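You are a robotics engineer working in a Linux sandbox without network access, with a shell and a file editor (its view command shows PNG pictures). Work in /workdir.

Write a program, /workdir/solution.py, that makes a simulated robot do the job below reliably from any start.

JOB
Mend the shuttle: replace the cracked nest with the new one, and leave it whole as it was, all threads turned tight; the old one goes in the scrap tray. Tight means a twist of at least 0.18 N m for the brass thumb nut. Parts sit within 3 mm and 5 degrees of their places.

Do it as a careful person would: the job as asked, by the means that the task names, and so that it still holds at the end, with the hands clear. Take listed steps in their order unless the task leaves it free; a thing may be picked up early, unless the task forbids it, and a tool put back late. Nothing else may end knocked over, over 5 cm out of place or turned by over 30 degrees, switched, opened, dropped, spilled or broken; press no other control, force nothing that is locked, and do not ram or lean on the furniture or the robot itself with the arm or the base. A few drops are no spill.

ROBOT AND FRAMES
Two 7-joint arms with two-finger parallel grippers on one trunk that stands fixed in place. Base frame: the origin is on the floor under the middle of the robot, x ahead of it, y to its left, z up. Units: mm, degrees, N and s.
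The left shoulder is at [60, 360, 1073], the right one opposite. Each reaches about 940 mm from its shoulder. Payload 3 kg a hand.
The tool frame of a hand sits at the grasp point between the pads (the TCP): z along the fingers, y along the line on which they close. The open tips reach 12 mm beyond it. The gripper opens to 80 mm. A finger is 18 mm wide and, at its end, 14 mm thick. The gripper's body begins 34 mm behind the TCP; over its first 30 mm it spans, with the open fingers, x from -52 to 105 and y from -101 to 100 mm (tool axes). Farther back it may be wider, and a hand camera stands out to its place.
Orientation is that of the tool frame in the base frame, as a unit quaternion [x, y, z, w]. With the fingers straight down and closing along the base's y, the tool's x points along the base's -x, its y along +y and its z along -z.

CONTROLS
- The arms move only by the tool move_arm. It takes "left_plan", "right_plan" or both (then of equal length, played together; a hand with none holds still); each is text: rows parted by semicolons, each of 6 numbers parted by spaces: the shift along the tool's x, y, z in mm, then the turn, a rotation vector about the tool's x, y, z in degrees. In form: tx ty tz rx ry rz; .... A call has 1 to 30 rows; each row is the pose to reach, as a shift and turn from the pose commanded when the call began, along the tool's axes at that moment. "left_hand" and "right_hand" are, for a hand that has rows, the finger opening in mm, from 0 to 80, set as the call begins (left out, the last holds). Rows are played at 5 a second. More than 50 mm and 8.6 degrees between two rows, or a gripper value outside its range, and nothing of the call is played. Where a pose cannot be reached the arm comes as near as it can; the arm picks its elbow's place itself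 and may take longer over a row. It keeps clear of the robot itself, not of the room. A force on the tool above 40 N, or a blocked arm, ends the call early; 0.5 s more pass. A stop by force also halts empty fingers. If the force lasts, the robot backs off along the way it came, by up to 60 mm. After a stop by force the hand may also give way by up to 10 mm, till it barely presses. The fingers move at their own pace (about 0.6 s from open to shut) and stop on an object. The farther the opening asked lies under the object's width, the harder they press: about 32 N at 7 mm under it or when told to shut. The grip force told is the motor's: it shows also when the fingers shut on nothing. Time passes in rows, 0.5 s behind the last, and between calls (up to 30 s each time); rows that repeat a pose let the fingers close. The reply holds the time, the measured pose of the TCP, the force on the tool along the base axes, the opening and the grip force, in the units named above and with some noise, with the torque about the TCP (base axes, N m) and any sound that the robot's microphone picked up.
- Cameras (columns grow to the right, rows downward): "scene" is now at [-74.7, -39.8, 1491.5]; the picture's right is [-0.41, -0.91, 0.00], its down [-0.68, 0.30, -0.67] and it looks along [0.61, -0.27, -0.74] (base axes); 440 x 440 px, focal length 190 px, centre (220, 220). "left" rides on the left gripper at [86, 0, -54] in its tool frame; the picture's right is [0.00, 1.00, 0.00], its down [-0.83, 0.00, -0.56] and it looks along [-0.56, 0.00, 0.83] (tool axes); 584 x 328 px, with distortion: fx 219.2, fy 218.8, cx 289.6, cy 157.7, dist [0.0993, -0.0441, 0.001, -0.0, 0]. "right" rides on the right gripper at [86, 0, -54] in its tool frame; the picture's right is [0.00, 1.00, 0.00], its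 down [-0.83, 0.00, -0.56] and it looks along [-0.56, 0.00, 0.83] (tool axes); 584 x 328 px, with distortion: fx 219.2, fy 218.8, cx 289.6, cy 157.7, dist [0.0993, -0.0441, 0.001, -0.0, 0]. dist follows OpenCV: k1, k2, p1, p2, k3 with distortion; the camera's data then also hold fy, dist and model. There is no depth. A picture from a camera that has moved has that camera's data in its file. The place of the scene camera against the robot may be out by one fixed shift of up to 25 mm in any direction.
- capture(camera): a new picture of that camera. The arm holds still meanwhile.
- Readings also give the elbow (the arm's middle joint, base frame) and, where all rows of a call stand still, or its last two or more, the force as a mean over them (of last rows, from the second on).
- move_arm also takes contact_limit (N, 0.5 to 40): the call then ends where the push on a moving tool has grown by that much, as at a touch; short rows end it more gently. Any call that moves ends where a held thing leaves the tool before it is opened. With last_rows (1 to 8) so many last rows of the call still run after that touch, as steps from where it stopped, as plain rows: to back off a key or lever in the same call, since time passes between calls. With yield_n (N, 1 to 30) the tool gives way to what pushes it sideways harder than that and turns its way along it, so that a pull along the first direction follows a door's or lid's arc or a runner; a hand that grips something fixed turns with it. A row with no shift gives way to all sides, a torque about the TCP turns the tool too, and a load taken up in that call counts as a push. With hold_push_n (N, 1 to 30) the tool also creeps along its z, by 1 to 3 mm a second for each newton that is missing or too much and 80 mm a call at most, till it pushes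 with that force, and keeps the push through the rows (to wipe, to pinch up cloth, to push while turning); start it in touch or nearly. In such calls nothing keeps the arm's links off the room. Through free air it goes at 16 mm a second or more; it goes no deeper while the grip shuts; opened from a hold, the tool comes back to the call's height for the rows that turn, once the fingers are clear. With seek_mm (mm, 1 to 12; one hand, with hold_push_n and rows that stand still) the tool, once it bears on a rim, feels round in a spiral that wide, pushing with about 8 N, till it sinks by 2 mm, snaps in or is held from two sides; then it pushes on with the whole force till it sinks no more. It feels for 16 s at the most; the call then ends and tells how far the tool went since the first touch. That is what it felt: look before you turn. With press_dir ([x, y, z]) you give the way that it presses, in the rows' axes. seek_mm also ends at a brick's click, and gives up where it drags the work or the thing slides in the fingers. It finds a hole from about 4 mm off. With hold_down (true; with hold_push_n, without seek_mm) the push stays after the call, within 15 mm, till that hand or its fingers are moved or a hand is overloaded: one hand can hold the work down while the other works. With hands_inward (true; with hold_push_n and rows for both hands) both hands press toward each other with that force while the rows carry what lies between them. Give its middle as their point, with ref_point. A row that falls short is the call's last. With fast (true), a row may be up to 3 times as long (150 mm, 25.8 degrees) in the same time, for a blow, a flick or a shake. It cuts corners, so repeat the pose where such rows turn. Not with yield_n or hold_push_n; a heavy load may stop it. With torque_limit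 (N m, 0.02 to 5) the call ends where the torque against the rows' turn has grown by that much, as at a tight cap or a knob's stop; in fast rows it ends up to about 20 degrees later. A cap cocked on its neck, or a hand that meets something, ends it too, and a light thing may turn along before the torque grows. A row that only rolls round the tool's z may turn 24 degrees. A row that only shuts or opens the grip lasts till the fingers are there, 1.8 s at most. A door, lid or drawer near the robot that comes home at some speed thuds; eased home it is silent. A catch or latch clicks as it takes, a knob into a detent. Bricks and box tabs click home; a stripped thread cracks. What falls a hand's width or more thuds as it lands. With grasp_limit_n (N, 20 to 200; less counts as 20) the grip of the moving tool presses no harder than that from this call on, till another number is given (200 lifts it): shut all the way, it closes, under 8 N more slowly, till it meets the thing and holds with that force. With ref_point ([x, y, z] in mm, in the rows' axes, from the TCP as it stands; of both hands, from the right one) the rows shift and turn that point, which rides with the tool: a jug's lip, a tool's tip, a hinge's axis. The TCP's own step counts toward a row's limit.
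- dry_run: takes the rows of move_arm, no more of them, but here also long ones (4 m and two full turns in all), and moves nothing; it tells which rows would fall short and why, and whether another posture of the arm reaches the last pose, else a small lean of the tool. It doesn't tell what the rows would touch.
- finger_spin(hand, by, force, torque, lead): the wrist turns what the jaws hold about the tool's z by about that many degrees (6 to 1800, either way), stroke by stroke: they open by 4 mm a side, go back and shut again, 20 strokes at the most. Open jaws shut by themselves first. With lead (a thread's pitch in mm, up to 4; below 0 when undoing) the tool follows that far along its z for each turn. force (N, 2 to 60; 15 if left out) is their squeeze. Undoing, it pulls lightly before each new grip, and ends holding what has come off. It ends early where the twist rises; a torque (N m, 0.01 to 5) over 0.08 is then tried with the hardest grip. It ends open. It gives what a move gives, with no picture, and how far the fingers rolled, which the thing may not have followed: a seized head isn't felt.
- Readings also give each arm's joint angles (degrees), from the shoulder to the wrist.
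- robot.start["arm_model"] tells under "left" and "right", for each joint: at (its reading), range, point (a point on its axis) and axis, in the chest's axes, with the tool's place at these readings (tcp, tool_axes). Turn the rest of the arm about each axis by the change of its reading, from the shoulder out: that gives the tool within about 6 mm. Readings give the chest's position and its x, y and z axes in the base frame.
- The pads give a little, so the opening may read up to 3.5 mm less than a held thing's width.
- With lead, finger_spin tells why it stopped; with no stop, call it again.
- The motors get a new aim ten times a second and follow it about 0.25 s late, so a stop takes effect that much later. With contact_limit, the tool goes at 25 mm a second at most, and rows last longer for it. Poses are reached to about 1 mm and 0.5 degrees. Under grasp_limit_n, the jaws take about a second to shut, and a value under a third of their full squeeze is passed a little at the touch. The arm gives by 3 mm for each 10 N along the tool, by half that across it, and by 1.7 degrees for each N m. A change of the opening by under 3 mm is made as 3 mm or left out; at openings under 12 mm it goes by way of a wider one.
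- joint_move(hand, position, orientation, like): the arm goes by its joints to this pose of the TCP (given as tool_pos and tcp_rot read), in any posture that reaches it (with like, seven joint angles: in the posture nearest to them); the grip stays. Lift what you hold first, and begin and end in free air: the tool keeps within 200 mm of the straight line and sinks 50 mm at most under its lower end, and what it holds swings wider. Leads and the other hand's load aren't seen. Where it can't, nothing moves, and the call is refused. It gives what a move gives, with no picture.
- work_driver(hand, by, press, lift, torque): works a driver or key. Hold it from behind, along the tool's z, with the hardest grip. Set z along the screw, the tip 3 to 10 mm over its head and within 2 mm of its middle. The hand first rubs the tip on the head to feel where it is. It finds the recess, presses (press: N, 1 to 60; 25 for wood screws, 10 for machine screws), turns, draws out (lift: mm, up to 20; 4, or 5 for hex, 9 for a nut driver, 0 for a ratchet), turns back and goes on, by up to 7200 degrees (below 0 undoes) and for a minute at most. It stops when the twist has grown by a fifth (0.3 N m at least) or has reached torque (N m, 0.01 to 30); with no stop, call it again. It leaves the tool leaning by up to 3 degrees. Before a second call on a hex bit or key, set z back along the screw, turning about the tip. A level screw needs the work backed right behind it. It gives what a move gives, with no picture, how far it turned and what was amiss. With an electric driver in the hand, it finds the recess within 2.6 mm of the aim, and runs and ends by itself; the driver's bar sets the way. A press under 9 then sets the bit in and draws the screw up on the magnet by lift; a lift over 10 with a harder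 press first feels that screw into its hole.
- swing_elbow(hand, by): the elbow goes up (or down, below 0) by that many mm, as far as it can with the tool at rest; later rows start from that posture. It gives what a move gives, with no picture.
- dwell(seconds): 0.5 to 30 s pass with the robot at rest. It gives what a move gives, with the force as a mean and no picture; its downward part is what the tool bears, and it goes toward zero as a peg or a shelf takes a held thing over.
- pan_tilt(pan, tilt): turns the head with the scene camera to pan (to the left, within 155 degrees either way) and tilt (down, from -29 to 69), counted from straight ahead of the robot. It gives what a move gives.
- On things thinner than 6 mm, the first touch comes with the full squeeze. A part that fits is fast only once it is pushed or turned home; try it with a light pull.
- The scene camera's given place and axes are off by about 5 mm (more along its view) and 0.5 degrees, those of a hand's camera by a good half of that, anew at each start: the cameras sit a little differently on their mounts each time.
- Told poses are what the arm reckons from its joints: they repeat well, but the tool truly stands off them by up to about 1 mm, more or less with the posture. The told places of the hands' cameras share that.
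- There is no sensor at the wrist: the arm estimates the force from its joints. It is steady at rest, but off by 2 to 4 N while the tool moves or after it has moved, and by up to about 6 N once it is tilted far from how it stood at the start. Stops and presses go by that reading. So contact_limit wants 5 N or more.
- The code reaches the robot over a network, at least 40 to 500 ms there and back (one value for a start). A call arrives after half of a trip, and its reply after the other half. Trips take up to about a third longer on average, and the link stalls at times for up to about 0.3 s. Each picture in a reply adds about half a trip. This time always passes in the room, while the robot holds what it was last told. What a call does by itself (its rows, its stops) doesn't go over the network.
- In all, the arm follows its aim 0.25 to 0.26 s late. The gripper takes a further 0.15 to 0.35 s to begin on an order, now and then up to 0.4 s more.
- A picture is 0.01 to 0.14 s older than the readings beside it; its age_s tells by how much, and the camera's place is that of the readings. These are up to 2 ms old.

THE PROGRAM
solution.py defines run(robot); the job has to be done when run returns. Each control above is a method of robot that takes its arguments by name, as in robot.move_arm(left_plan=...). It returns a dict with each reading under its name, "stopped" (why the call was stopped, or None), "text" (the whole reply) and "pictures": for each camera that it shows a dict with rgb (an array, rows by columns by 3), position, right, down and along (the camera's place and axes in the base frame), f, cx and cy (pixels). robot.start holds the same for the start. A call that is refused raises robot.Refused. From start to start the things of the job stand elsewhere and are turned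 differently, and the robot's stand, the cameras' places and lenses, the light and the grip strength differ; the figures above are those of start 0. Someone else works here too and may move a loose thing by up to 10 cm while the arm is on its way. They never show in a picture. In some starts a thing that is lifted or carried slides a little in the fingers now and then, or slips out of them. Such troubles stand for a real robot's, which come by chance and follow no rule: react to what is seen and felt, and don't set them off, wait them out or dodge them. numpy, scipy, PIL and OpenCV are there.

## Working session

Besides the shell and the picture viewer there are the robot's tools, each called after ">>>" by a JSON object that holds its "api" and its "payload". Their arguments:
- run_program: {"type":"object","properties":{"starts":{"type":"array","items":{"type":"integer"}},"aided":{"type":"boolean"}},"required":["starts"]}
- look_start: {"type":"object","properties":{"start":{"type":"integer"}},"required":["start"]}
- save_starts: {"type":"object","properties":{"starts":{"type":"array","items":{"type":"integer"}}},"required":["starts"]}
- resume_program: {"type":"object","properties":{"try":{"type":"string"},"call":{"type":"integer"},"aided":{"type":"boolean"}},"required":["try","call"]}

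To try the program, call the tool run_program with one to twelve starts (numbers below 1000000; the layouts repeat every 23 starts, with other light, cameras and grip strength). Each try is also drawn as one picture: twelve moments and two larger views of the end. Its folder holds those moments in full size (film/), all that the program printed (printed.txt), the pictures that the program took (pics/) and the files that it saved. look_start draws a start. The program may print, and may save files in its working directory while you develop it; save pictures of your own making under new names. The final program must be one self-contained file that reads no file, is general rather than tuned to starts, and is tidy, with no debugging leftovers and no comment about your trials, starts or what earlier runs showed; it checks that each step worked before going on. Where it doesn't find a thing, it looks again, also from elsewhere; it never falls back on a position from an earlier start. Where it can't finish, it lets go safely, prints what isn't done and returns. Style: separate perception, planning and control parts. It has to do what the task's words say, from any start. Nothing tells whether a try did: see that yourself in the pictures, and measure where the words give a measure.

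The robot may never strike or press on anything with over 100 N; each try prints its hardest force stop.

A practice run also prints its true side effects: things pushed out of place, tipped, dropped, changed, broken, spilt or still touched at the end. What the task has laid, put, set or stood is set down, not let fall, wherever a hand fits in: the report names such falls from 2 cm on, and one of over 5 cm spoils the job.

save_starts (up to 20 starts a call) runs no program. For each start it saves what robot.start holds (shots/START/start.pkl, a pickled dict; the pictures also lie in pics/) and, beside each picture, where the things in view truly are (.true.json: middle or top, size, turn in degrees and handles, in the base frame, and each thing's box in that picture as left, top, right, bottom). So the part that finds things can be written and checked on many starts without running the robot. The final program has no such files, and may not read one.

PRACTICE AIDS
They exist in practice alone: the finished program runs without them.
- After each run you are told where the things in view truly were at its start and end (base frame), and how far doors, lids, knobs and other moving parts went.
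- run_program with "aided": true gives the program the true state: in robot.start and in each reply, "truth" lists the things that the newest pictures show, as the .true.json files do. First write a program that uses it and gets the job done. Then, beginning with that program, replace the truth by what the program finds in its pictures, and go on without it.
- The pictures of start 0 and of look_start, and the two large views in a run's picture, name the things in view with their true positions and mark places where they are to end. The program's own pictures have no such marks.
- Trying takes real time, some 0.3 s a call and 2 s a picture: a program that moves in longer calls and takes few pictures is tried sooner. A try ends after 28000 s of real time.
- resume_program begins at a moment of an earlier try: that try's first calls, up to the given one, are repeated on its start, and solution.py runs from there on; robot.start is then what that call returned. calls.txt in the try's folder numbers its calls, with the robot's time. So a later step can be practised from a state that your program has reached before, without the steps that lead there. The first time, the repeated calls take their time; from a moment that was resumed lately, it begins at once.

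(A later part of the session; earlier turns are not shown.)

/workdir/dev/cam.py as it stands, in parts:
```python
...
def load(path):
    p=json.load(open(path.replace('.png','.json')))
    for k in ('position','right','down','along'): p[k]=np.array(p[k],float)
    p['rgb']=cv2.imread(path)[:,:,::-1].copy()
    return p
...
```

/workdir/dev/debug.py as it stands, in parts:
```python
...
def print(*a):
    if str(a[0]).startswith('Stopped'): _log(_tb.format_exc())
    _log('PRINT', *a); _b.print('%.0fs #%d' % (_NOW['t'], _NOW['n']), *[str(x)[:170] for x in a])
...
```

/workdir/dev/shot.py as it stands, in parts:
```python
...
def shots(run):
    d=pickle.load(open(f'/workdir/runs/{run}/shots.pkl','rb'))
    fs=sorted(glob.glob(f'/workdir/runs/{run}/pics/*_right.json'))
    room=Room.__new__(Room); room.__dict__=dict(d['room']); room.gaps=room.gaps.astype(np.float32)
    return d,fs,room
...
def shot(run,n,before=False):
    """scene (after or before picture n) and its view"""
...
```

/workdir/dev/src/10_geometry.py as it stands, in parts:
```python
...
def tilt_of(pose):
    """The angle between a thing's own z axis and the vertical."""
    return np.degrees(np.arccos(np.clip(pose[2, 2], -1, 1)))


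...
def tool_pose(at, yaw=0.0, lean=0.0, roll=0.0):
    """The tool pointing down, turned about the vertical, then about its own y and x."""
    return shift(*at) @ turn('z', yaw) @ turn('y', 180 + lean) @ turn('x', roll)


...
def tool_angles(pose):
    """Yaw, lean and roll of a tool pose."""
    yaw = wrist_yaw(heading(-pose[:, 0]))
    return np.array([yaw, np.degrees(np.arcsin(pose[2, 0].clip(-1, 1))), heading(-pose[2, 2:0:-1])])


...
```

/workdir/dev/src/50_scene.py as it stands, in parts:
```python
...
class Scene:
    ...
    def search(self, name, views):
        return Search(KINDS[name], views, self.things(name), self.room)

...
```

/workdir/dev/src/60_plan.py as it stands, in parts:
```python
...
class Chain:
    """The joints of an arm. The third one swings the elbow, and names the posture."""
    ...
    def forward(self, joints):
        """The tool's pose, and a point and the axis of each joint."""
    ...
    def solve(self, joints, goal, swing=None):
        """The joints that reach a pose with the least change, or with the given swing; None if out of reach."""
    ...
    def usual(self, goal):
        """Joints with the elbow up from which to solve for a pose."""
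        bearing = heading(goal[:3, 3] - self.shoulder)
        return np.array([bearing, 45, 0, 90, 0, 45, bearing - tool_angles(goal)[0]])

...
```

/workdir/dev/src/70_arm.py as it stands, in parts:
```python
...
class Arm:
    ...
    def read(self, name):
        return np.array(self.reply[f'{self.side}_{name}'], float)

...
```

```bash
cd /workdir && awk '{n=substr($2,2)+0} n>=200 && n<=233' runs/048_start131/log.txt | sed -E 's/ +/ /g' | cut -c1-210 | grep -v "grasp None"; awk '{n=substr($2,2)+0} n>=250' runs/048_start131/log.txt | sed -E 's/ +/ /g' | cut -c1-330 | tail -25; python - <<'EOF'
import pickle
d=pickle.load(open('/workdir/runs/048_start131/shots.pkl','rb'))
print(d['start']['arm_model']['right'])
EOF
```

```text
 541.4 #200 . observe green 0.88, brass 0.89 ERR tray [-0. -0.9 1.4] ERR new nest [ 1.5 -0.4 1.2] ERR first nut [ 1.7 -0.5 1.1] (0.1s)
 544.1 #201 move_ plan=2 hand=0.0 -> [ 694.9 -272.1 748.4] [-85.9 -0.4 0.3] w 39.6 g 38.4 F [-0.2, -2.5, -1.3] Tz -0.17 j3,4 [-13.1, 102.9] ey -277.0 
 547.2 #202 move_ plan=2 contact_limit=15 -> [ 694.6 -272.2 802.6] [-85.9 -0.4 0.1] w 39.6 g 38.2 F [-0.3, -2.8, -2.7] Tz -0.08 j3,4 [-15.0, 105.4] ey -280.0 
 547.2 #203 . in_hand 0.94 [ 0.3 -0. 15.7] axis [-0.1 0.2 57.3] (0.5s)
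 547.2 #203 . observe ERR tray [-0. -0.9 1.4] ERR first nut [ 1.7 -0.5 1.1] (0.5s)
 547.2 #203 SET_ASIDE
 547.2 #203 SET_DOWN
 550.4 #204 move_ plan=4 -> [ 639.1 -274.9 797.2] [-85.9 -0.4 0.1] w 39.6 g 37.3 F [-0.1, -0.7, -2.4] Tz -0.18 j3,4 [-15.1, 118.2] ey -281.1 
 550.4 #205 . in_hand 0.94 [ 0.3 -0. 15.6] axis [-0.1 0.3 57.3] (0.5s)
 550.4 #205 . observe ERR tray [-0. -0.9 1.4] ERR first nut [ 1.7 -0.5 1.1] (0.5s)
 552.9 #206 move_ plan=1 -> [ 639.3 -274.9 796.8] [-85.9 0.1 -0.1] w 39.6 g 38.5 F [-0.5, -0.8, -2.4] Tz -0.21 j3,4 [-14.7, 118.4] ey -283.0 
 557.2 #207 move_ plan=16 contact_limit=6 -> [ 639.4 -275. 748.3] [-85.8 -0.2 0. ] w 39.6 g 38.1 F [0.7, -1.3, -1.0] Tz -0.05 j3,4 [-12.6, 116.2] ey -277.1 stopped in row 9 (right hand): the force on the tool c
 557.2 #207 . touch_down -0.7 (0.0s)
 558.8 #208 move_ plan=1 hand=51.6 -> [ 639.3 -275.1 748.2] [-85.8 -0.2 0. ] w 51.5 g 0.1 F [0.2, -1.4, -1.3] Tz -0.07 j3,4 [-12.6, 116.2] ey -277.1 
 562.0 #209 move_ plan=2 contact_limit=15 -> [ 639.3 -275.6 803. ] [-85.9 -0.2 0. ] w 51.5 g 0.0 F [0.2, -1.1, -1.6] Tz -0.06 j3,4 [-15.4, 118.5] ey -283.0 
 562.0 #210 . observe green 0.93, brass 0.90 ERR tray [-0. -0.9 1.4] ERR first nut [ 1.5 -0.2 1.1] (0.1s)
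 562.0 #210 PICK_UP new nest
 562.0 #210 . grasp new nest [ 641. -298.9 739.2] [-85.8 40. 0. ] off [14.5 -0. 20. ] op 57 (0.7s)
 573.2 #211 joint -> [ 639.5 -275.2 803. ] [-85.8 0.2 -0.1] w 51.5 g 0.1 F [0.0, -2.6, 0.2] Tz -0.11 j3,4 [-26.9, 117.7] ey -248.0 
 575.6 #212 move_ plan=7 hand=57.0 -> [ 640.9 -298.6 794.8] [-85.6 39.8 0.1] w 57.4 g 0.1 F [-0.5, -2.0, -0.7] Tz -0.16 j3,4 [-7.9, 110.6] ey -351.0 
 575.6 #213 . observe green 0.89, brass 0.94 ERR tray [-0. -0.9 1.4] ERR first nut [ 1.5 -0.2 1.1] (0.1s)
 575.6 #213 . grasp new nest [ 640.7 -299. 739.2] [-85.8 40. 0. ] off [14.5 0. 20. ] op 57 (0.9s)
 586.2 #214 move_ plan=1 hand=57.0 -> [ 640.6 -299.3 793.6] [-85.6 39.8 0.1] w 57.4 g 0.0 F [-1.1, -2.6, -0.2] Tz -0.11 j3,4 [-7.9, 110.6] ey -351.1 
 589.5 #215 move_ plan=2 contact_limit=8 -> [ 640.3 -298.8 739. ] [-85.8 40.2 -0.3] w 57.4 g 0.0 F [-2.0, -2.8, 0.2] Tz -0.11 j3,4 [-6.0, 107.4] ey -354.0 
 589.5 #216 . observe green 0.92 ERR tray [-0. -0.9 1.4] ERR first nut [ 1.5 -0.2 1.1] (0.1s)
 592.7 #217 move_ plan=2 hand=0.0 -> [ 640.3 -298.9 739. ] [-86. 40.2 -0.2] w 39.8 g 38.3 F [-2.2, -2.4, 0.0] Tz -0.12 j3,4 [-6.0, 107.4] ey -354.0 
 595.9 #218 move_ plan=2 contact_limit=15 -> [ 640.5 -298.7 793.9] [-86. 40.1 -0.2] w 39.8 g 37.8 F [-2.4, -2.5, -2.7] Tz -0.18 j3,4 [-7.2, 110.9] ey -353.1 
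 595.9 #219 . in_hand 0.95 [14.3 0. 20.5] axis [-36.6 0. 44. ] (0.4s)
 595.9 #219 . observe brass 0.91 ERR tray [-0. -0.9 1.4] ERR first nut [ 1.5 -0.2 1.1] (0.5s)
 595.9 #219 SET_ASIDE
 595.9 #219 SET_DOWN
 599.7 #220 joint -> [ 640. -299. 793.9] [-86.5 40.3 0.2] w 39.8 g 37.7 F [0.5, -3.0, -1.4] Tz 0.06 j3,4 [-32.4, 109.6] ey -283.9 
 604.9 #221 move_ plan=20 -> [ 642.3 -297.4 819. ] [28.9 -4. 0.1] w 39.8 g 38.1 F [-0.8, -0.6, -4.0] Tz -0.14 j3,4 [-28.9, 120.3] ey -256.0 
 610.1 #222 move_ plan=20 -> [ 644.5 -297.3 844. ] [143.9 -48.1 -0. ] w 39.8 g 38.0 F [0.4, -2.7, -2.1] Tz -0.17 j3,4 [0.3, 79.6] ey -373.1 
 611.5 #223 move_ plan=2 -> [ 644.5 -296.1 845.7] [150.3 -50.3 0.5] w 39.8 g 37.7 F [0.3, -2.7, -1.7] Tz -0.16 j3,4 [1.2, 73.5] ey -371.9 
 611.5 #224 . in_hand 0.84 [13.9 -0. 21.8] axis [-37. 0.1 43.7] (0.4s)
 611.5 #224 . observe orange 0.96, brass 0.94 ERR tray [ 0.1 -1.8 1.4] ERR first nut [ 1.5 -0.2 1.1] (0.5s)
 614.0 #225 move_ plan=1 -> [ 645.8 -296.2 846.6] [150.4 -49.6 -0. ] w 39.8 g 38.5 F [1.0, -3.1, 0.2] Tz -0.23 j3,4 [1.1, 73.4] ey -371.0 
 618.4 #226 move_ plan=16 contact_limit=6 -> [ 646.1 -297.2 797.2] [149.9 -49.6 0. ] w 39.8 g 37.9 F [0.6, -4.0, 0.0] Tz -0.13 j3,4 [1.7, 71.8] ey -372.0 stopped in row 10 (right hand): the force on the tool ch
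 618.4 #226 . touch_down -0.9 (0.0s)
 620.3 #227 move_ plan=1 hand=51.8 -> [ 646.1 -297.2 797.2] [149.9 -49.6 0. ] w 51.7 g 0.1 F [0.6, -4.0, 0.1] Tz -0.14 j3,4 [1.7, 71.8] ey -372.0 
 623.5 #228 move_ plan=2 contact_limit=15 -> [ 645.7 -297. 852.1] [149.9 -49.6 0. ] w 51.7 g 0.1 F [0.2, -3.5, -0.1] Tz -0.21 j3,4 [2.4, 73.9] ey -374.1 
 623.5 #229 . observe orange 0.94, green 0.94, brass 0.93 ERR tray [ 0.7 -3.3 1.4] ERR first nut [ 1.5 -0.2 1.1] ERR new nest [-0.8 0.3 1.4] (0.1s)
 623.5 #229 PICK_UP new nest
 623.5 #229 . grasp new nest [ 639.2 -293.7 812.4] [-29.7 -30. 0. ] off [19.5 0. 33.8] op 57 (0.4s)
 632.8 #230 move_ plan=20 hand=57.0 -> [ 641.1 -293.7 864.1] [ 6.3 -33.5 -0.3] w 56.8 g 0.0 F [-2.6, -0.2, -1.6] Tz -0.04 j3,4 [0.3, 116.6] ey -304.0 
 635.0 #231 move_ plan=6 -> [ 639. -293.8 867.4] [-29.4 -30. 0.3] w 56.8 g 0.0 F [-3.1, -1.1, -1.6] Tz -0.01 j3,4 [-10.1, 101.2] ey -256.0 
 635.0 #232 . observe green 0.91, brass 0.88 ERR tray [ 0.7 -3.3 1.4] ERR new nest [ 0.9 -0.5 1.4] (0.1s)
 635.0 #232 . grasp new nest [ 640.9 -294.5 812.4] [-29.9 -30. 0. ] off [19.5 0. 33.8] op 57 (0.4s)
 639.9 #233 move_ plan=1 hand=57.0 -> [ 640.6 -293.9 867.5] [-29.9 -30.1 0.2] w 56.8 g 0.0 F [-2.4, -0.4, -1.9] Tz -0.1 j3,4 [-9.9, 100.6] ey -256.2 
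 670.5 #250 move_ plan=20 -> [ 626.9 -288.1 861. ] [ 2.3 -16.5 -0.7] w 39.8 g 38.2 F [-1.3, -0.3, -4.8] Tz 0.02 j3,4 [14.1, 95.6] ey -345.9 right hand out of reach, approached as far as the arm can: row 1 (row 1: joint 5, 6 at its end (1 is at the shoulder); short by 2.0 mm and 5.0 degrees)
 670.5 #250 PRINT Trouble: the arm fell short of its aim
 670.5 #250 BACK_OFF
 670.5 #250 WITHDRAW
 670.5 #250 BACK_OFF
 670.5 #250 SET_ASIDE
 670.5 #250 SET_DOWN
 672.8 #251 move_ plan=20 -> [ 625.9 -288.9 857.5] [ 3.7 -16.1 -0.9] w 39.8 g 38.0 F [-0.8, -0.8, -3.7] Tz 0.02 j3,4 [15.2, 95.4] ey -350.0 right hand out of reach, approached as far as the arm can: row 1 (row 1: joint 5, 6 at its end (1 is at the shoulder); short by 2.0 mm and 5.0 degrees)
 672.8 #251 BACK_OFF
 672.8 #251 SET_ASIDE
 672.8 #251 SET_DOWN
 674.1 #252 move_ plan=1 -> [ 625. -288.2 861.4] [ 3.7 -16.1 -0.9] w 39.8 g 38.8 F [-1.8, 0.1, -2.4] Tz -0.06 j3,4 [15.5, 95.6] ey -350.0 
 675.4 #253 move_ plan=20 -> [ 624.5 -288.1 860. ] [ 4.7 -16.1 -0.8] w 39.8 g 38.6 F [-0.5, -1.5, -2.3] Tz -0.03 j3,4 [16.0, 95.8] ey -352.0 right hand out of reach, approached as far as the arm can: row 1 (row 1: joint 5, 6 at its end (1 is at the shoulder); short by 2.0 mm and 5.0 degrees)
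 675.4 #253 BACK_OFF
 675.4 #253 LAY_DOWN
 680.5 #254 move_ plan=20 contact_limit=6 -> [ 624.2 -288.4 820.2] [ 4.6 -16.1 -0.8] w 39.8 g 38.1 F [-2.2, -1.0, -2.9] Tz -0.17 j3,4 [23.5, 97.2] ey -362.9 
 682.9 #255 move_ plan=20 contact_limit=6 -> [ 624.5 -287.9 812.3] [ 4.6 -16.1 -0.8] w 39.8 g 38.0 F [-3.5, 1.0, -1.1] Tz -0.1 j3,4 [23.1, 97.1] ey -362.1 stopped in row 6 (right hand): the force on the tool changed by as much as was asked; the commanded pose now lies on the row's line, as far along as the tool go
 684.3 #256 move_ plan=1 hand=51.8 -> [ 624.5 -287.9 812.3] [ 4.6 -16.1 -0.8] w 51.9 g 0.2 F [-3.5, 0.9, -1.6] Tz -0.1 j3,4 [23.1, 97.1] ey -362.1 
 688.2 #257 move_ plan=2 contact_limit=15 -> [ 623.6 -288.5 866.9] [ 4.7 -16.5 -0.6] w 51.9 g 0.0 F [-0.5, -2.0, -3.1] Tz 0.06 j3,4 [14.9, 96.4] ey -350.1 
 690.7 #258 move_ plan=6 hand=80.0 -> [ 623.7 -288.4 867. ] [ 4.7 -16.6 -0.6] w 79.9 g 0.1 F [-0.4, -2.0, -3.0] Tz 0.06 j3,4 [14.9, 96.4] ey -350.1 right hand out of reach, approached as far as the arm can: row 1 (row 1: joint 5, 6 at its end (1 is at the shoulder); short by 37.0 mm and 4.0 degrees)
 690.7 #258 Traceback (most recent call last):
 690.7 #258 PRINT Stopped: the arm fell short of its aim
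 690.7 #258 PRINT Not done: the new nest is not on the shuttle; the first nut is not tight on the new nest; the second nut is not tight on the new nest
{'at': [1.77, -22.44, 0.44, 140.59, 0.15, 61.7, 2.07], 'range': [[-164.0, 164.0], [-99.0, 99.0], [-164.0, 164.0], [6.0, 174.0], [-164.0, 164.0], [-33.0, 179.0], [-209.0, 119.0]], 'point': [[60.0, -360.0, 0.0], [60.0, -360.0, 0.0], [-60.6, -363.7, 292.1], [15.6, -360.7, 323.6], [392.9, -346.7, 215.2], [392.9, -346.7, 215.2], [481.1, -343.6, 108.4]], 'axis': [[0.0, 0.0, 1.0], [-0.0309, 0.9995, 0.0], [-0.3816, -0.0118, 0.9243], [-0.0379, 0.9993, -0.0029], [0.8811, 0.0321, -0.4718], [-0.0368, 0.9993, -0.0007], [0.0027, -0.0006, -1.0]], 'slides': [False, False, False, False, False, False, False], 'tcp': [481.4, -343.6, 8.4], 'tool_axes': [[-1.0, -0.0007, -0.0027], [-0.0007, 1.0, -0.0006], [0.0027, -0.0006, -1.0]]}
```

```bash
cd /workdir && ls runs/048_start131 && sed -n 228,241p runs/048_start131/calls.txt | cut -c1-250; ls runs/048_start131/pics | tail -5; cat $(ls runs/048_start131/pics/*.json | tail -1); awk '{n=substr($2,2)+0} n>=388 && n<=400' runs/048_start180/log.txt | sed -E 's/ +/ /g' | cut -c1-380;  awk '{n=substr($2,2)+0} n>=604 && n<=620' runs/048_start180/log.txt | sed -E 's/ +/ /g' | cut -c1-330
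```

```text
calls.txt
film
film.png
log.txt
pics
printed.txt
shots.pkl
solution.py
228 623.5 s move_arm
229 624.0 s capture
230 632.8 s move_arm
231 635.0 s move_arm
232 635.5 s capture
233 639.9 s move_arm
234 643.1 s move_arm
235 643.7 s capture
236 646.3 s move_arm
237 649.5 s move_arm
238 650.0 s capture
239 653.3 s move_arm
240 655.3 s move_arm
241 657.4 s move_arm
275_right.png
279_right.json
279_right.png
282_right.json
282_right.png
{"position": [553.4, -244.0, 871.0], "right": [0.4991, 0.8665, 0.0056], "down": [0.376, -0.2223, 0.8996], "along": [0.7807, -0.4469, -0.4368], "f": 219.2, "cx": 289.6, "cy": 157.7, "fy": 218.8, "dist": [0.0993, -0.0441, 0.001, -0.0, 0], "model": "radial", "age_s": 0.071} 703.9 #388 move_ plan=1 -> [ 768.9 -282.3 779.9] [-96.2 -0.4 -0.3] w 38.6 g 0.1 F [-1.3, -1.1, -1.9] Tz -0.04 j3,4 [-36.4, 82.5] ey -228.0 
 707.1 #389 move_ plan=13 hand=57.0 -> [ 740.5 -149. 847.6] [-58.4 38.3 -19.6] w 56.6 g 0.1 F [-0.6, -2.2, -1.9] Tz -0.18 j3,4 [-10.7, 88.3] ey -288.9 
 707.1 #390 . anywhere olive 0.47 [ 775.6 -155.5 751.5] h45.0 t90.0 (0.6s)
 707.1 #390 . observe orange 0.94, olive 0.50, brass 0.87 ERR old nest [-17.4 -0.9 -4.5] ERR new nest [-0.6 1.5 -0.6] (0.8s)
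 707.1 #390 . grasp old nest [ 740.8 -149.1 792.2] [-59. 38.4 -19.1] off [-15.7 -1.5 4.8] op 57 (1.8s)
 710.5 #391 move_ plan=1 hand=57.0 -> [ 740.5 -148.9 847.4] [-58.4 38.4 -19.5] w 56.6 g 0.0 F [-0.5, -2.4, -1.7] Tz -0.19 j3,4 [-10.7, 88.3] ey -288.9 
 711.8 #392 move_ plan=2 contact_limit=8 -> [ 740.8 -148.3 839.3] [-58.9 38.5 -19.1] w 56.9 g 0.1 F [-0.8, -0.7, 0.6] Tz -0.11 j3,4 [-10.4, 87.7] ey -287.9 stopped in row 1 (right hand): the force on the tool changed by as much as was asked; the commanded pose now lies on the row's line, as far along as the tool go
 711.8 #392 PRINT Trouble: the hand met something on its way down to the old nest
 711.8 #392 BACK_OFF
 711.8 #392 SCRAP old nest
 711.8 #392 PICK_UP old nest
 711.8 #392 . grasp old nest [ 750.5 -164.8 782.8] [-65.8 19.3 -15.7] off [ 7.2 -3.1 6.5] op 57 (2.2s)
 715.5 #393 move_ plan=5 hand=57.0 -> [ 751.5 -165.3 842.9] [-65.8 19.2 -16.4] w 56.9 g 0.9 F [-2.3, 1.2, 6.9] Tz -0.1 j3,4 [-17.9, 93.1] ey -253.0 
 715.5 #393 PRINT Trouble: the arm fell short of its aim
 715.5 #393 BACK_OFF
 715.5 #393 SCRAP old nest
 715.5 #393 PICK_UP old nest
 715.5 #393 . grasp old nest [ 750.5 -164.8 782.8] [-65.8 19.3 -15.7] off [ 7.2 -3.1 6.5] op 57 (2.9s)
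 719.4 #394 move_ plan=2 hand=57.0 -> [ 750.9 -163.7 842.4] [-65.4 19.3 -16.4] w 57.1 g 2.2 F [-0.6, 1.3, 15.5] Tz 0.07 j3,4 [-17.7, 92.9] ey -253.0 
 719.4 #395 . anywhere olive 0.51 [ 795. -182.5 751.5] h175.1 t90.0 (1.0s)
 719.4 #395 . observe olive 0.38, brass 0.90 ERR new nest [-0.6 1.5 -0.6] (1.1s)
 719.4 #395 PRINT Trouble: the old nest is not where it was
 719.4 #395 BACK_OFF
 719.4 #395 HUNT old nest
 724.0 #396 move_ plan=14 hand=80.0 -> [ 692.4 -156.7 863.5] [0.3 1.1 0.5] w 79.9 g 0.1 F [1.4, -0.9, 0.1] Tz -0.1 j3,4 [-22.3, 99.0] ey -231.0 
 724.0 #396 PRINT Trouble: the arm fell short of its aim
 724.0 #396 BACK_OFF
 724.0 #396 HUNT old nest
 725.0 #397 move_ plan=2 hand=80.0 -> [ 693.2 -157.4 869.5] [-0.3 -0.1 -0.3] w 79.9 g 0.1 F [0.3, -0.1, -0.7] Tz -0.15 j3,4 [-22.4, 100.2] ey -232.9 
 725.0 #398 . anywhere olive 0.46 [ 785.9 -154.3 751.5] h30.3 t90.0 (1.0s)
 725.0 #398 . observe orange 0.94, brass 0.80 ERR new nest [-0.6 1.5 -0.6] (1.1s)
 725.0 #398 . anywhere olive 0.46 [ 785.9 -154.3 751.5] h30.3 t90.0 (0.8s)
 725.0 #398 . anywhere olive 0.60 [ 773.6 -149.7 773.7] h53.5 t129.8 (1.3s)
 725.0 #398 EXAMINE old nest
 729.5 #399 move_ plan=3 -> [ 771.2 -150.1 849.4] [-0.3 0. -0.2] w 79.9 g 0.1 F [-0.1, -0.4, 0.7] Tz 0.02 j3,4 [-19.9, 75.9] ey -233.1 
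 729.5 #400 . anywhere olive 0.40 [ 779.3 -151.7 743.3] h32.1 t180.0 (0.6s)
 729.5 #400 . observe orange 0.98 ERR new nest [-0.6 1.5 -0.6] (0.7s)
1212.9 #604 move_ plan=2 contact_limit=8 -> [ 632.1 -186.2 736.5] [-90. 39.9 -0.4] w 44.4 g 0.0 F [-0.1, -1.3, 1.4] Tz 0.0 j3,4 [-13.8, 109.4] ey -270.0 
1212.9 #605 . observe brass 0.91 ERR tray [ 1.7 0.2 -0.5] ERR old nest [ 1.6 0.4 -0.7] (0.1s)
1214.7 #606 move_ plan=2 hand=0.0 -> [ 632.3 -186.2 736.4] [-90.4 40. 0.3] w 26.4 g 40.4 F [-1.2, -2.4, -0.2] Tz -0.08 j3,4 [-13.9, 109.1] ey -269.9 
1217.4 #607 move_ plan=2 contact_limit=15 -> [ 631.8 -186.6 791.4] [-90.3 39.8 0.3] w 26.4 g 39.8 F [0.7, -0.7, -2.2] Tz 0.02 j3,4 [-16.8, 113.0] ey -274.1 
1217.4 #608 . in_hand 0.95 [-6.6 -0. 7.8] axis [-37.2 0. 43.6] (0.4s)
1217.4 #608 . observe ERR tray [ 1.7 0.2 -0.5] ERR old nest [ 1.6 0.4 -0.7] (0.4s)
1217.4 #608 SET_ASIDE
1217.4 #608 SET_DOWN
1219.3 #609 joint -> [ 632.3 -186.5 791.8] [-90.4 40. 0.3] w 26.4 g 39.9 F [0.0, -0.2, -1.4] Tz -0.08 j3,4 [-26.7, 112.6] ey -246.9 
1224.0 #610 move_ plan=20 -> [ 635.1 -191.1 787.6] [21.9 -3.6 0.1] w 26.4 g 40.6 F [0.3, 1.4, -0.6] Tz 0.06 j3,4 [-25.6, 116.2] ey -211.9 
1227.1 #611 move_ plan=13 -> [ 637.9 -194.3 785.7] [ 89.9 -29.7 -0.2] w 26.4 g 40.4 F [-0.3, -1.1, -1.0] Tz -0.04 j3,4 [10.2, 114.8] ey -335.9 
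1227.1 #612 . in_hand 0.86 [-5.2 0. 7.4] axis [-36. -0.1 44.6] (0.4s)
1227.1 #612 . observe ERR tray [ 1.7 0.2 -0.5] ERR old nest [ 1.6 0.4 -0.7] (0.4s)
1230.5 #613 move_ plan=20 -> [ 637.1 -191.8 786.4] [ 90.5 -29.3 0.1] w 26.4 g 39.8 F [0.1, -0.4, -1.3] Tz 0.01 j3,4 [34.9, 117.6] ey -417.0 the right forearm leant on something, up to 46 N | stops so far: 1 | stopped in row 1 (right hand): the arm was blocked (forearm on something outside); the comm
1230.5 #613 PRINT Trouble: stopped in row 1 (right hand): the arm was blocked (forearm on something outside); the commanded pose is now the measured one
1230.5 #613 BACK_OFF
1232.4 #614 move_ plan=7 contact_limit=12 -> [ 636.7 -191.7 800.3] [ 90.5 -29.3 -0. ] w 26.4 g 39.6 F [0.6, -0.1, -2.9] Tz -0.08 j3,4 [35.6, 118.2] ey -417.0 stops so far: 1
1232.4 #614 START_THREAD second nut
1232.4 #614 SET_ASIDE
1232.4 #614 SET_DOWN
1233.7 #615 joint -> [ 637. -191.7 800.6] [ 90.5 -29.2 0.1] w 26.4 g 40.3 F [-0.7, -2.1, -1.3] Tz -0.09 j3,4 [24.7, 117.1] ey -376.9 stops so far: 1
1234.6 #616 move_ plan=2 -> [ 637.8 -193.1 786.3] [ 90.4 -30.8 -0.1] w 26.4 g 40.3 F [-1.3, -1.0, -1.3] Tz -0.15 j3,4 [25.8, 116.2] ey -383.8 stops so far: 1
1234.6 #617 . in_hand 0.87 [-5.1 0. 7.5] axis [-35.7 -0.2 44.8] (0.4s)
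1234.6 #617 . observe ERR tray [ 1.7 0.2 -0.5] ERR old nest [ 1.6 0.4 -0.7] (0.4s)
1235.9 #618 move_ plan=1 -> [ 638. -192.6 786. ] [ 90.3 -31.7 -0.3] w 26.4 g 40.3 F [-1.1, -0.9, -2.2] Tz -0.07 j3,4 [26.4, 115.9] ey -387.0 stops so far: 1
1239.4 #619 move_ plan=16 contact_limit=6 -> [ 637.9 -193.6 738.8] [ 90.7 -31.6 0.3] w 26.4 g 40.1 F [0.6, -0.6, 0.4] Tz 0.12 j3,4 [26.2, 113.4] ey -391.1 stops so far: 1 | stopped in row 7 (right hand): the force on the tool changed by as much as was asked; the commanded pose now lies on the row's line, as far al
1239.4 #619 . touch_down 0.9 (0.0s)
1240.5 #620 move_ plan=1 hand=38.4 -> [ 638.2 -192.4 738.6] [ 90.7 -31.6 0.3] w 38.4 g 0.1 F [0.7, -0.8, 1.2] Tz 0.07 j3,4 [26.2, 113.3] ey -391.1 stops so far: 1
```

```bash
cd /workdir && cat > tmp/t69.py <<'EOF'
exec(open('/workdir/dev/shot.py').read())
import re
np.set_printoptions(precision=0,suppress=True)
def rows(run,a,b):
    for l in open(f'/workdir/runs/{run}/log.txt'):
        m=re.search(r'#(\d+) +(move_|joint).*-> \[(.*?)\] \[(.*?)\].*j3,4 \[(.*?), (.*?)\] ey (\S+)',l)
        if m and a<=int(m[1])<=b: yield int(m[1]),tool_pose([float(x) for x in m[3].split()],*[float(x) for x in m[4].split()]),float(m[5]),float(m[6]),float(m[7])
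if __name__=='__main__':
  for run,a,b in (('048_start131',218,242),('048_start180',607,616)):
    d,_,room=shots(run); ch=Chain(d['start'],'right'); j=None
    for n,pose,j3,j4,ey in rows(run,a,b):
        j=ch.solve(ch.usual(pose),pose,j3)
        print(n,pose[:3,3],tool_angles(pose),j3,j4,'->',j, ch.forward(j)[1][[3,4]].ravel() if j is not None else '',ey)
EOF
python tmp/t69.py
```

```text
218 [ 640. -299.  794.] [-86.  40.  -0.] -7.2 110.9 -> [  4.  37.  -7. 111.  58.  55.  39.] [ 316. -353. 1276.  590. -384.  996.] -353.1
220 [ 640. -299.  794.] [-86.  40.   0.] -32.4 109.6 -> [ 26.  43. -32. 110.  72.  67.  35.] [ 318. -284. 1259.  596. -381.  999.] -283.9
221 [ 642. -297.  819.] [29. -4.  0.] -28.9 120.3 -> [ 36.  33. -29. 120.  33.  31. -46.] [ 270. -256. 1300.  546. -278. 1021.] -256.0
222 [ 644. -297.  844.] [144. -48.  -0.] 0.3 79.6 -> [  -3.   49.    0.   80.   24.   94. -154.] [ 353. -373. 1217.  704. -388. 1041.] -373.1
223 [ 644. -296.  846.] [150. -50.   0.] 1.2 73.5 -> [  -3.   53.    1.   74.   21.  100. -157.] [ 361. -372. 1200.  720. -381. 1040.] -371.9
225 [ 646. -296.  847.] [150. -50.  -0.] 1.1 73.4 -> [  -2.   52.    1.   73.   21.   99. -157.] [ 361. -370. 1200.  720. -378. 1042.] -371.0
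226 [ 646. -297.  797.] [150. -50.  -0.] 1.7 71.8 -> [  -3.   58.    2.   72.   20.   96. -158.] [ 371. -372. 1173.  720. -379.  993.] -372.0
227 [ 646. -297.  797.] [150. -50.  -0.] 1.7 71.8 -> [  -3.   58.    2.   72.   20.   96. -158.] [ 371. -372. 1173.  720. -379.  993.] -372.0
228 [ 646. -297.  852.] [150. -50.  -0.] 2.4 73.9 -> [  -3.   52.    2.   74.   20.   99. -156.] [ 359. -374. 1204.  719. -381. 1047.] -374.1
230 [ 641. -294.  864.] [  6. -34.  -0.] 0.3 116.6 -> [  6.  24.   0. 139.  -1. -16.   1.] [ 261. -338. 1329.  455. -316.  988.] -304.0
231 [ 639. -294.  867.] [-29. -30.   0.] -10.1 101.2 -> [ 14.  21. -10. 128. -66.  15.  98.] [ 246. -327. 1339.  515. -323. 1053.] -256.0
233 [ 641. -294.  868.] [-30. -30.   0.] -9.9 100.6 -> [ 14.  21. -10. 128. -66.  15.  98.] [ 247. -327. 1339.  517. -322. 1053.] -256.2
234 [ 641. -294.  812.] [-30. -30.  -0.] -15.2 99.9 -> [ 18.  30. -15. 124. -76.  10. 110.] [ 282. -310. 1308.  533. -328. 1006.] -233.9
236 [ 641. -294.  812.] [-30. -30.  -0.] -15.2 99.9 -> [ 18.  30. -15. 124. -76.  10. 110.] [ 282. -310. 1308.  533. -329. 1006.] -233.9
237 [ 641. -295.  867.] [-30. -30.  -0.] -10.5 100.5 -> [ 14.  21. -10. 128. -66.  14.  98.] [ 248. -327. 1338.  517. -325. 1052.] -255.9
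239 [ 636. -289.  853.] [ -5. -17.  -1.] 8.4 93.0 -> [ -4.  22.   8. 131. -27.  11.  34.] [ 256. -362. 1334.  502. -328. 1030.] -331.1
240 [ 636. -289.  860.] [ -5. -17.  -0.] 8.4 93.5 -> [ -4.  21.   8. 131. -27.  11.  34.] [ 252. -361. 1337.  501. -328. 1035.] -330.0
241 [ 635. -289.  860.] [ -5. -17.  -0.] 8.4 93.7 -> [ -4.  21.   8. 131. -27.  11.  34.] [ 251. -361. 1338.  500. -328. 1035.] -330.0
242 [ 632. -289.  858.] [ -2. -17.  -1.] 10.2 94.2 -> [ -6.  21.  10. 132. -26.  11.  30.] [ 252. -365. 1337.  498. -329. 1033.] -336.2
607 [ 632. -187.  791.] [-90.  40.   0.] -16.8 113.0 -> [ 25.  37. -17. 113.  74.  52.  43.] [ 301. -274. 1276.  573. -269.  992.] -274.1
609 [ 632. -186.  792.] [-90.  40.   0.] -26.7 112.6 -> [ 34.  40. -27. 113.  79.  57.  42.] [ 296. -247. 1269.  574. -269.  993.] -246.9
610 [ 635. -191.  788.] [22. -4.  0.] -25.6 116.2 -> [ 43.  38. -26. 116.  33.  29. -28.] [ 269. -212. 1276.  536. -187.  989.] -211.9
611 [ 638. -194.  786.] [ 90. -30.  -0.] 10.2 114.8 -> [   2.   36.   10.  115.   46.   33. -120.] [ 312. -336. 1280.  562. -258.  988.] -335.9
613 [ 637. -192.  786.] [ 90. -29.   0.] 34.9 117.6 -> [ -23.   42.   35.  118.   16.   24. -101.] [ 321. -418. 1261.  551. -279.  975.] -417.0
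614 [ 637. -192.  800.] [ 90. -29.  -0.] 35.6 118.2 -> [ -23.   40.   36.  118.   16.   26. -100.] [ 314. -417. 1270.  551. -280.  989.] -417.0
615 [ 637. -192.  801.] [ 90. -29.   0.] 24.7 117.1 -> [ -12.   36.   25.  117.   32.   29. -110.] [ 310. -377. 1283.  555. -267.  996.] -376.9
616 [ 638. -193.  786.] [ 90. -31.  -0.] 25.8 116.2 -> [ -13.   39.   26.  116.   33.   28. -113.] [ 318. -384. 1272.  557. -271.  982.] -383.8
```

```bash
cd /workdir && cat > tmp/t70.py <<'EOF'
exec(open('/workdir/tmp/t69.py').read().split("if __name__")[0])
ch=None
for r in sorted(glob.glob('/workdir/runs/0[234]*/log.txt')):
    run=r.split('/')[-2]
    try: d=pickle.load(open(f'/workdir/runs/{run}/shots.pkl','rb')); ch=Chain(d['start'],'right')
    except Exception: 
        if ch is None: continue
    out=[]
    for n,pose,j3,j4,ey in rows(run,8,9999):
        if tilt_of(pose)>172: continue
        j=ch.solve(ch.usual(pose),pose,j3)
        if j is not None and (j[5]<14 or abs(j[3]-j4)>4): out.append('#%d y%d l%d j5 %d j6 %d%s'%(n,*tool_angles(pose)[:2],j[4],j[5],' FLIP' if abs(j[3]-j4)>4 else ''))
    if out: print(run,len(out),out[:1],[o for o in out if 'FLIP' in o][:1],min(out,key=lambda o:int(o.split('j6 ')[1].split()[0])))
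EOF
python tmp/t70.py; grep -c "forearm\|upper arm\|leant" runs/*/log.txt | grep -v ":0"
```

```text
022_start10 1 ['#125 y-16 l-19 j5 4 j6 0'] [] #125 y-16 l-19 j5 4 j6 0
022_start17 33 ['#140 y0 l-31 j5 6 j6 -7 FLIP'] ['#140 y0 l-31 j5 6 j6 -7 FLIP'] #151 y0 l-31 j5 4 j6 -10 FLIP
025_start18 10 ['#140 y14 l-19 j5 -9 j6 4'] [] #151 y15 l-20 j5 -12 j6 -5
025_start7 2 ['#187 y-59 l-20 j5 -6 j6 12'] [] #187 y-59 l-20 j5 -6 j6 12
026_start25 16 ['#254 y-15 l-20 j5 -11 j6 7'] [] #257 y-14 l-20 j5 -9 j6 3
027_start10 10 ['#143 y66 l-36 j5 5 j6 0'] [] #146 y66 l-37 j5 1 j6 -3
027_start17 9 ['#166 y128 l40 j5 -40 j6 12'] [] #177 y0 l-49 j5 153 j6 6
027_start26 7 ['#234 y0 l-33 j5 140 j6 11'] [] #449 y-1 l-30 j5 125 j6 8
027_start31 11 ['#185 y-44 l-29 j5 -15 j6 6'] [] #204 y-29 l-29 j5 33 j6 -4
028_start1 7 ['#291 y-39 l-29 j5 8 j6 8'] [] #296 y-21 l-19 j5 4 j6 2
028_start15 11 ['#167 y5 l-20 j5 2 j6 12'] [] #198 y-30 l-19 j5 8 j6 6
028_start23 24 ['#277 y29 l-29 j5 94 j6 2'] ['#296 y30 l-29 j5 93 j6 -1 FLIP'] #459 y0 l-29 j5 66 j6 -2 FLIP
028_start3 20 ['#228 y30 l-29 j5 8 j6 -9'] ['#231 y30 l-30 j5 -99 j6 -2 FLIP'] #228 y30 l-29 j5 8 j6 -9
028_start4 20 ['#147 y4 l-19 j5 -14 j6 5'] [] #225 y10 l-19 j5 0 j6 -3
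028_start9 6 ['#230 y0 l-30 j5 -7 j6 -18'] [] #230 y0 l-30 j5 -7 j6 -18
029_start10 12 ['#198 y128 l39 j5 -90 j6 11'] [] #220 y-30 l-19 j5 14 j6 2
029_start5 1 ['#168 y-15 l-15 j5 8 j6 10'] [] #168 y-15 l-15 j5 8 j6 10
031_start0 1 ['#245 y15 l-29 j5 22 j6 -8'] [] #245 y15 l-29 j5 22 j6 -8
032_start102 2 ['#130 y-16 l-9 j5 5 j6 10'] [] #130 y-16 l-9 j5 5 j6 10
032_start103 5 ['#195 y0 l-20 j5 19 j6 0'] [] #198 y0 l-19 j5 18 j6 -6
032_start104 17 ['#162 y-5 l-40 j5 7 j6 -10'] [] #194 y149 l51 j5 -14 j6 -22
032_start109 19 ['#220 y-14 l-11 j5 14 j6 13'] [] #251 y-15 l-13 j5 13 j6 8
033_start104 10 ['#167 y-16 l-29 j5 -81 j6 -2 FLIP'] ['#167 y-16 l-29 j5 -81 j6 -2 FLIP'] #185 y-17 l-29 j5 12 j6 -14
034_start107 7 ['#12 y149 l30 j5 -56 j6 6'] ['#15 y150 l37 j5 4 j6 -8 FLIP'] #20 y150 l38 j5 -10 j6 -9 FLIP
035_start119 4 ['#141 y49 l-20 j5 42 j6 13'] [] #142 y49 l-20 j5 44 j6 8
035_start132 5 ['#136 y0 l-20 j5 14 j6 10'] [] #140 y0 l-20 j5 15 j6 6
036_start125 4 ['#148 y-16 l-9 j5 11 j6 11'] [] #148 y-16 l-9 j5 11 j6 11
036_start128 5 ['#183 y19 l-22 j5 1 j6 -4'] [] #186 y19 l-26 j5 0 j6 -14
036_start129 12 ['#233 y0 l-33 j5 9 j6 -22'] [] #236 y0 l-34 j5 9 j6 -29
036_start134 2 ['#147 y0 l-9 j5 22 j6 13'] [] #147 y0 l-9 j5 22 j6 13
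036_start142 5 ['#328 y0 l-30 j5 83 j6 -1 FLIP'] ['#328 y0 l-30 j5 83 j6 -1 FLIP'] #334 y0 l-30 j5 84 j6 -2 FLIP
036_start153 4 ['#237 y-14 l-30 j5 -4 j6 -4'] [] #238 y-14 l-30 j5 -3 j6 -8
036_start155 11 ['#116 y15 l-19 j5 -9 j6 10'] [] #127 y14 l-19 j5 -8 j6 -4
047_start1047 10 ['#199 y0 l-18 j5 58 j6 5'] ['#209 y0 l-20 j5 5 j6 -8 FLIP'] #209 y0 l-20 j5 5 j6 -8 FLIP
047_start1166 74 ['#180 y11 l-33 j5 1 j6 -22'] [] #185 y11 l-33 j5 1 j6 -25
047_start1213 5 ['#138 y0 l-19 j5 28 j6 12'] [] #141 y0 l-19 j5 28 j6 8
048_start131 26 ['#230 y6 l-33 j5 0 j6 -15 FLIP'] ['#230 y6 l-33 j5 0 j6 -15 FLIP'] #230 y6 l-33 j5 0 j6 -15 FLIP
048_start139 19 ['#148 y-27 l-20 j5 2 j6 7'] ['#174 y180 l27 j5 -9 j6 -10 FLIP'] #174 y180 l27 j5 -9 j6 -10 FLIP
048_start164 6 ['#168 y29 l-29 j5 68 j6 2'] ['#171 y29 l-29 j5 0 j6 -11 FLIP'] #171 y29 l-29 j5 0 j6 -11 FLIP
048_start171 34 ['#77 y150 l44 j5 -104 j6 12'] ['#84 y0 l-21 j5 -77 j6 -1 FLIP'] #194 y-21 l-29 j5 12 j6 -12
048_start179 4 ['#248 y45 l-29 j5 -6 j6 -2'] [] #249 y45 l-30 j5 0 j6 -6
048_start180 11 ['#201 y18 l-19 j5 24 j6 10'] ['#300 y0 l-31 j5 -77 j6 -1 FLIP'] #297 y0 l-31 j5 8 j6 -6
runs/032_start104/log.txt:3
runs/048_start180/log.txt:2
```

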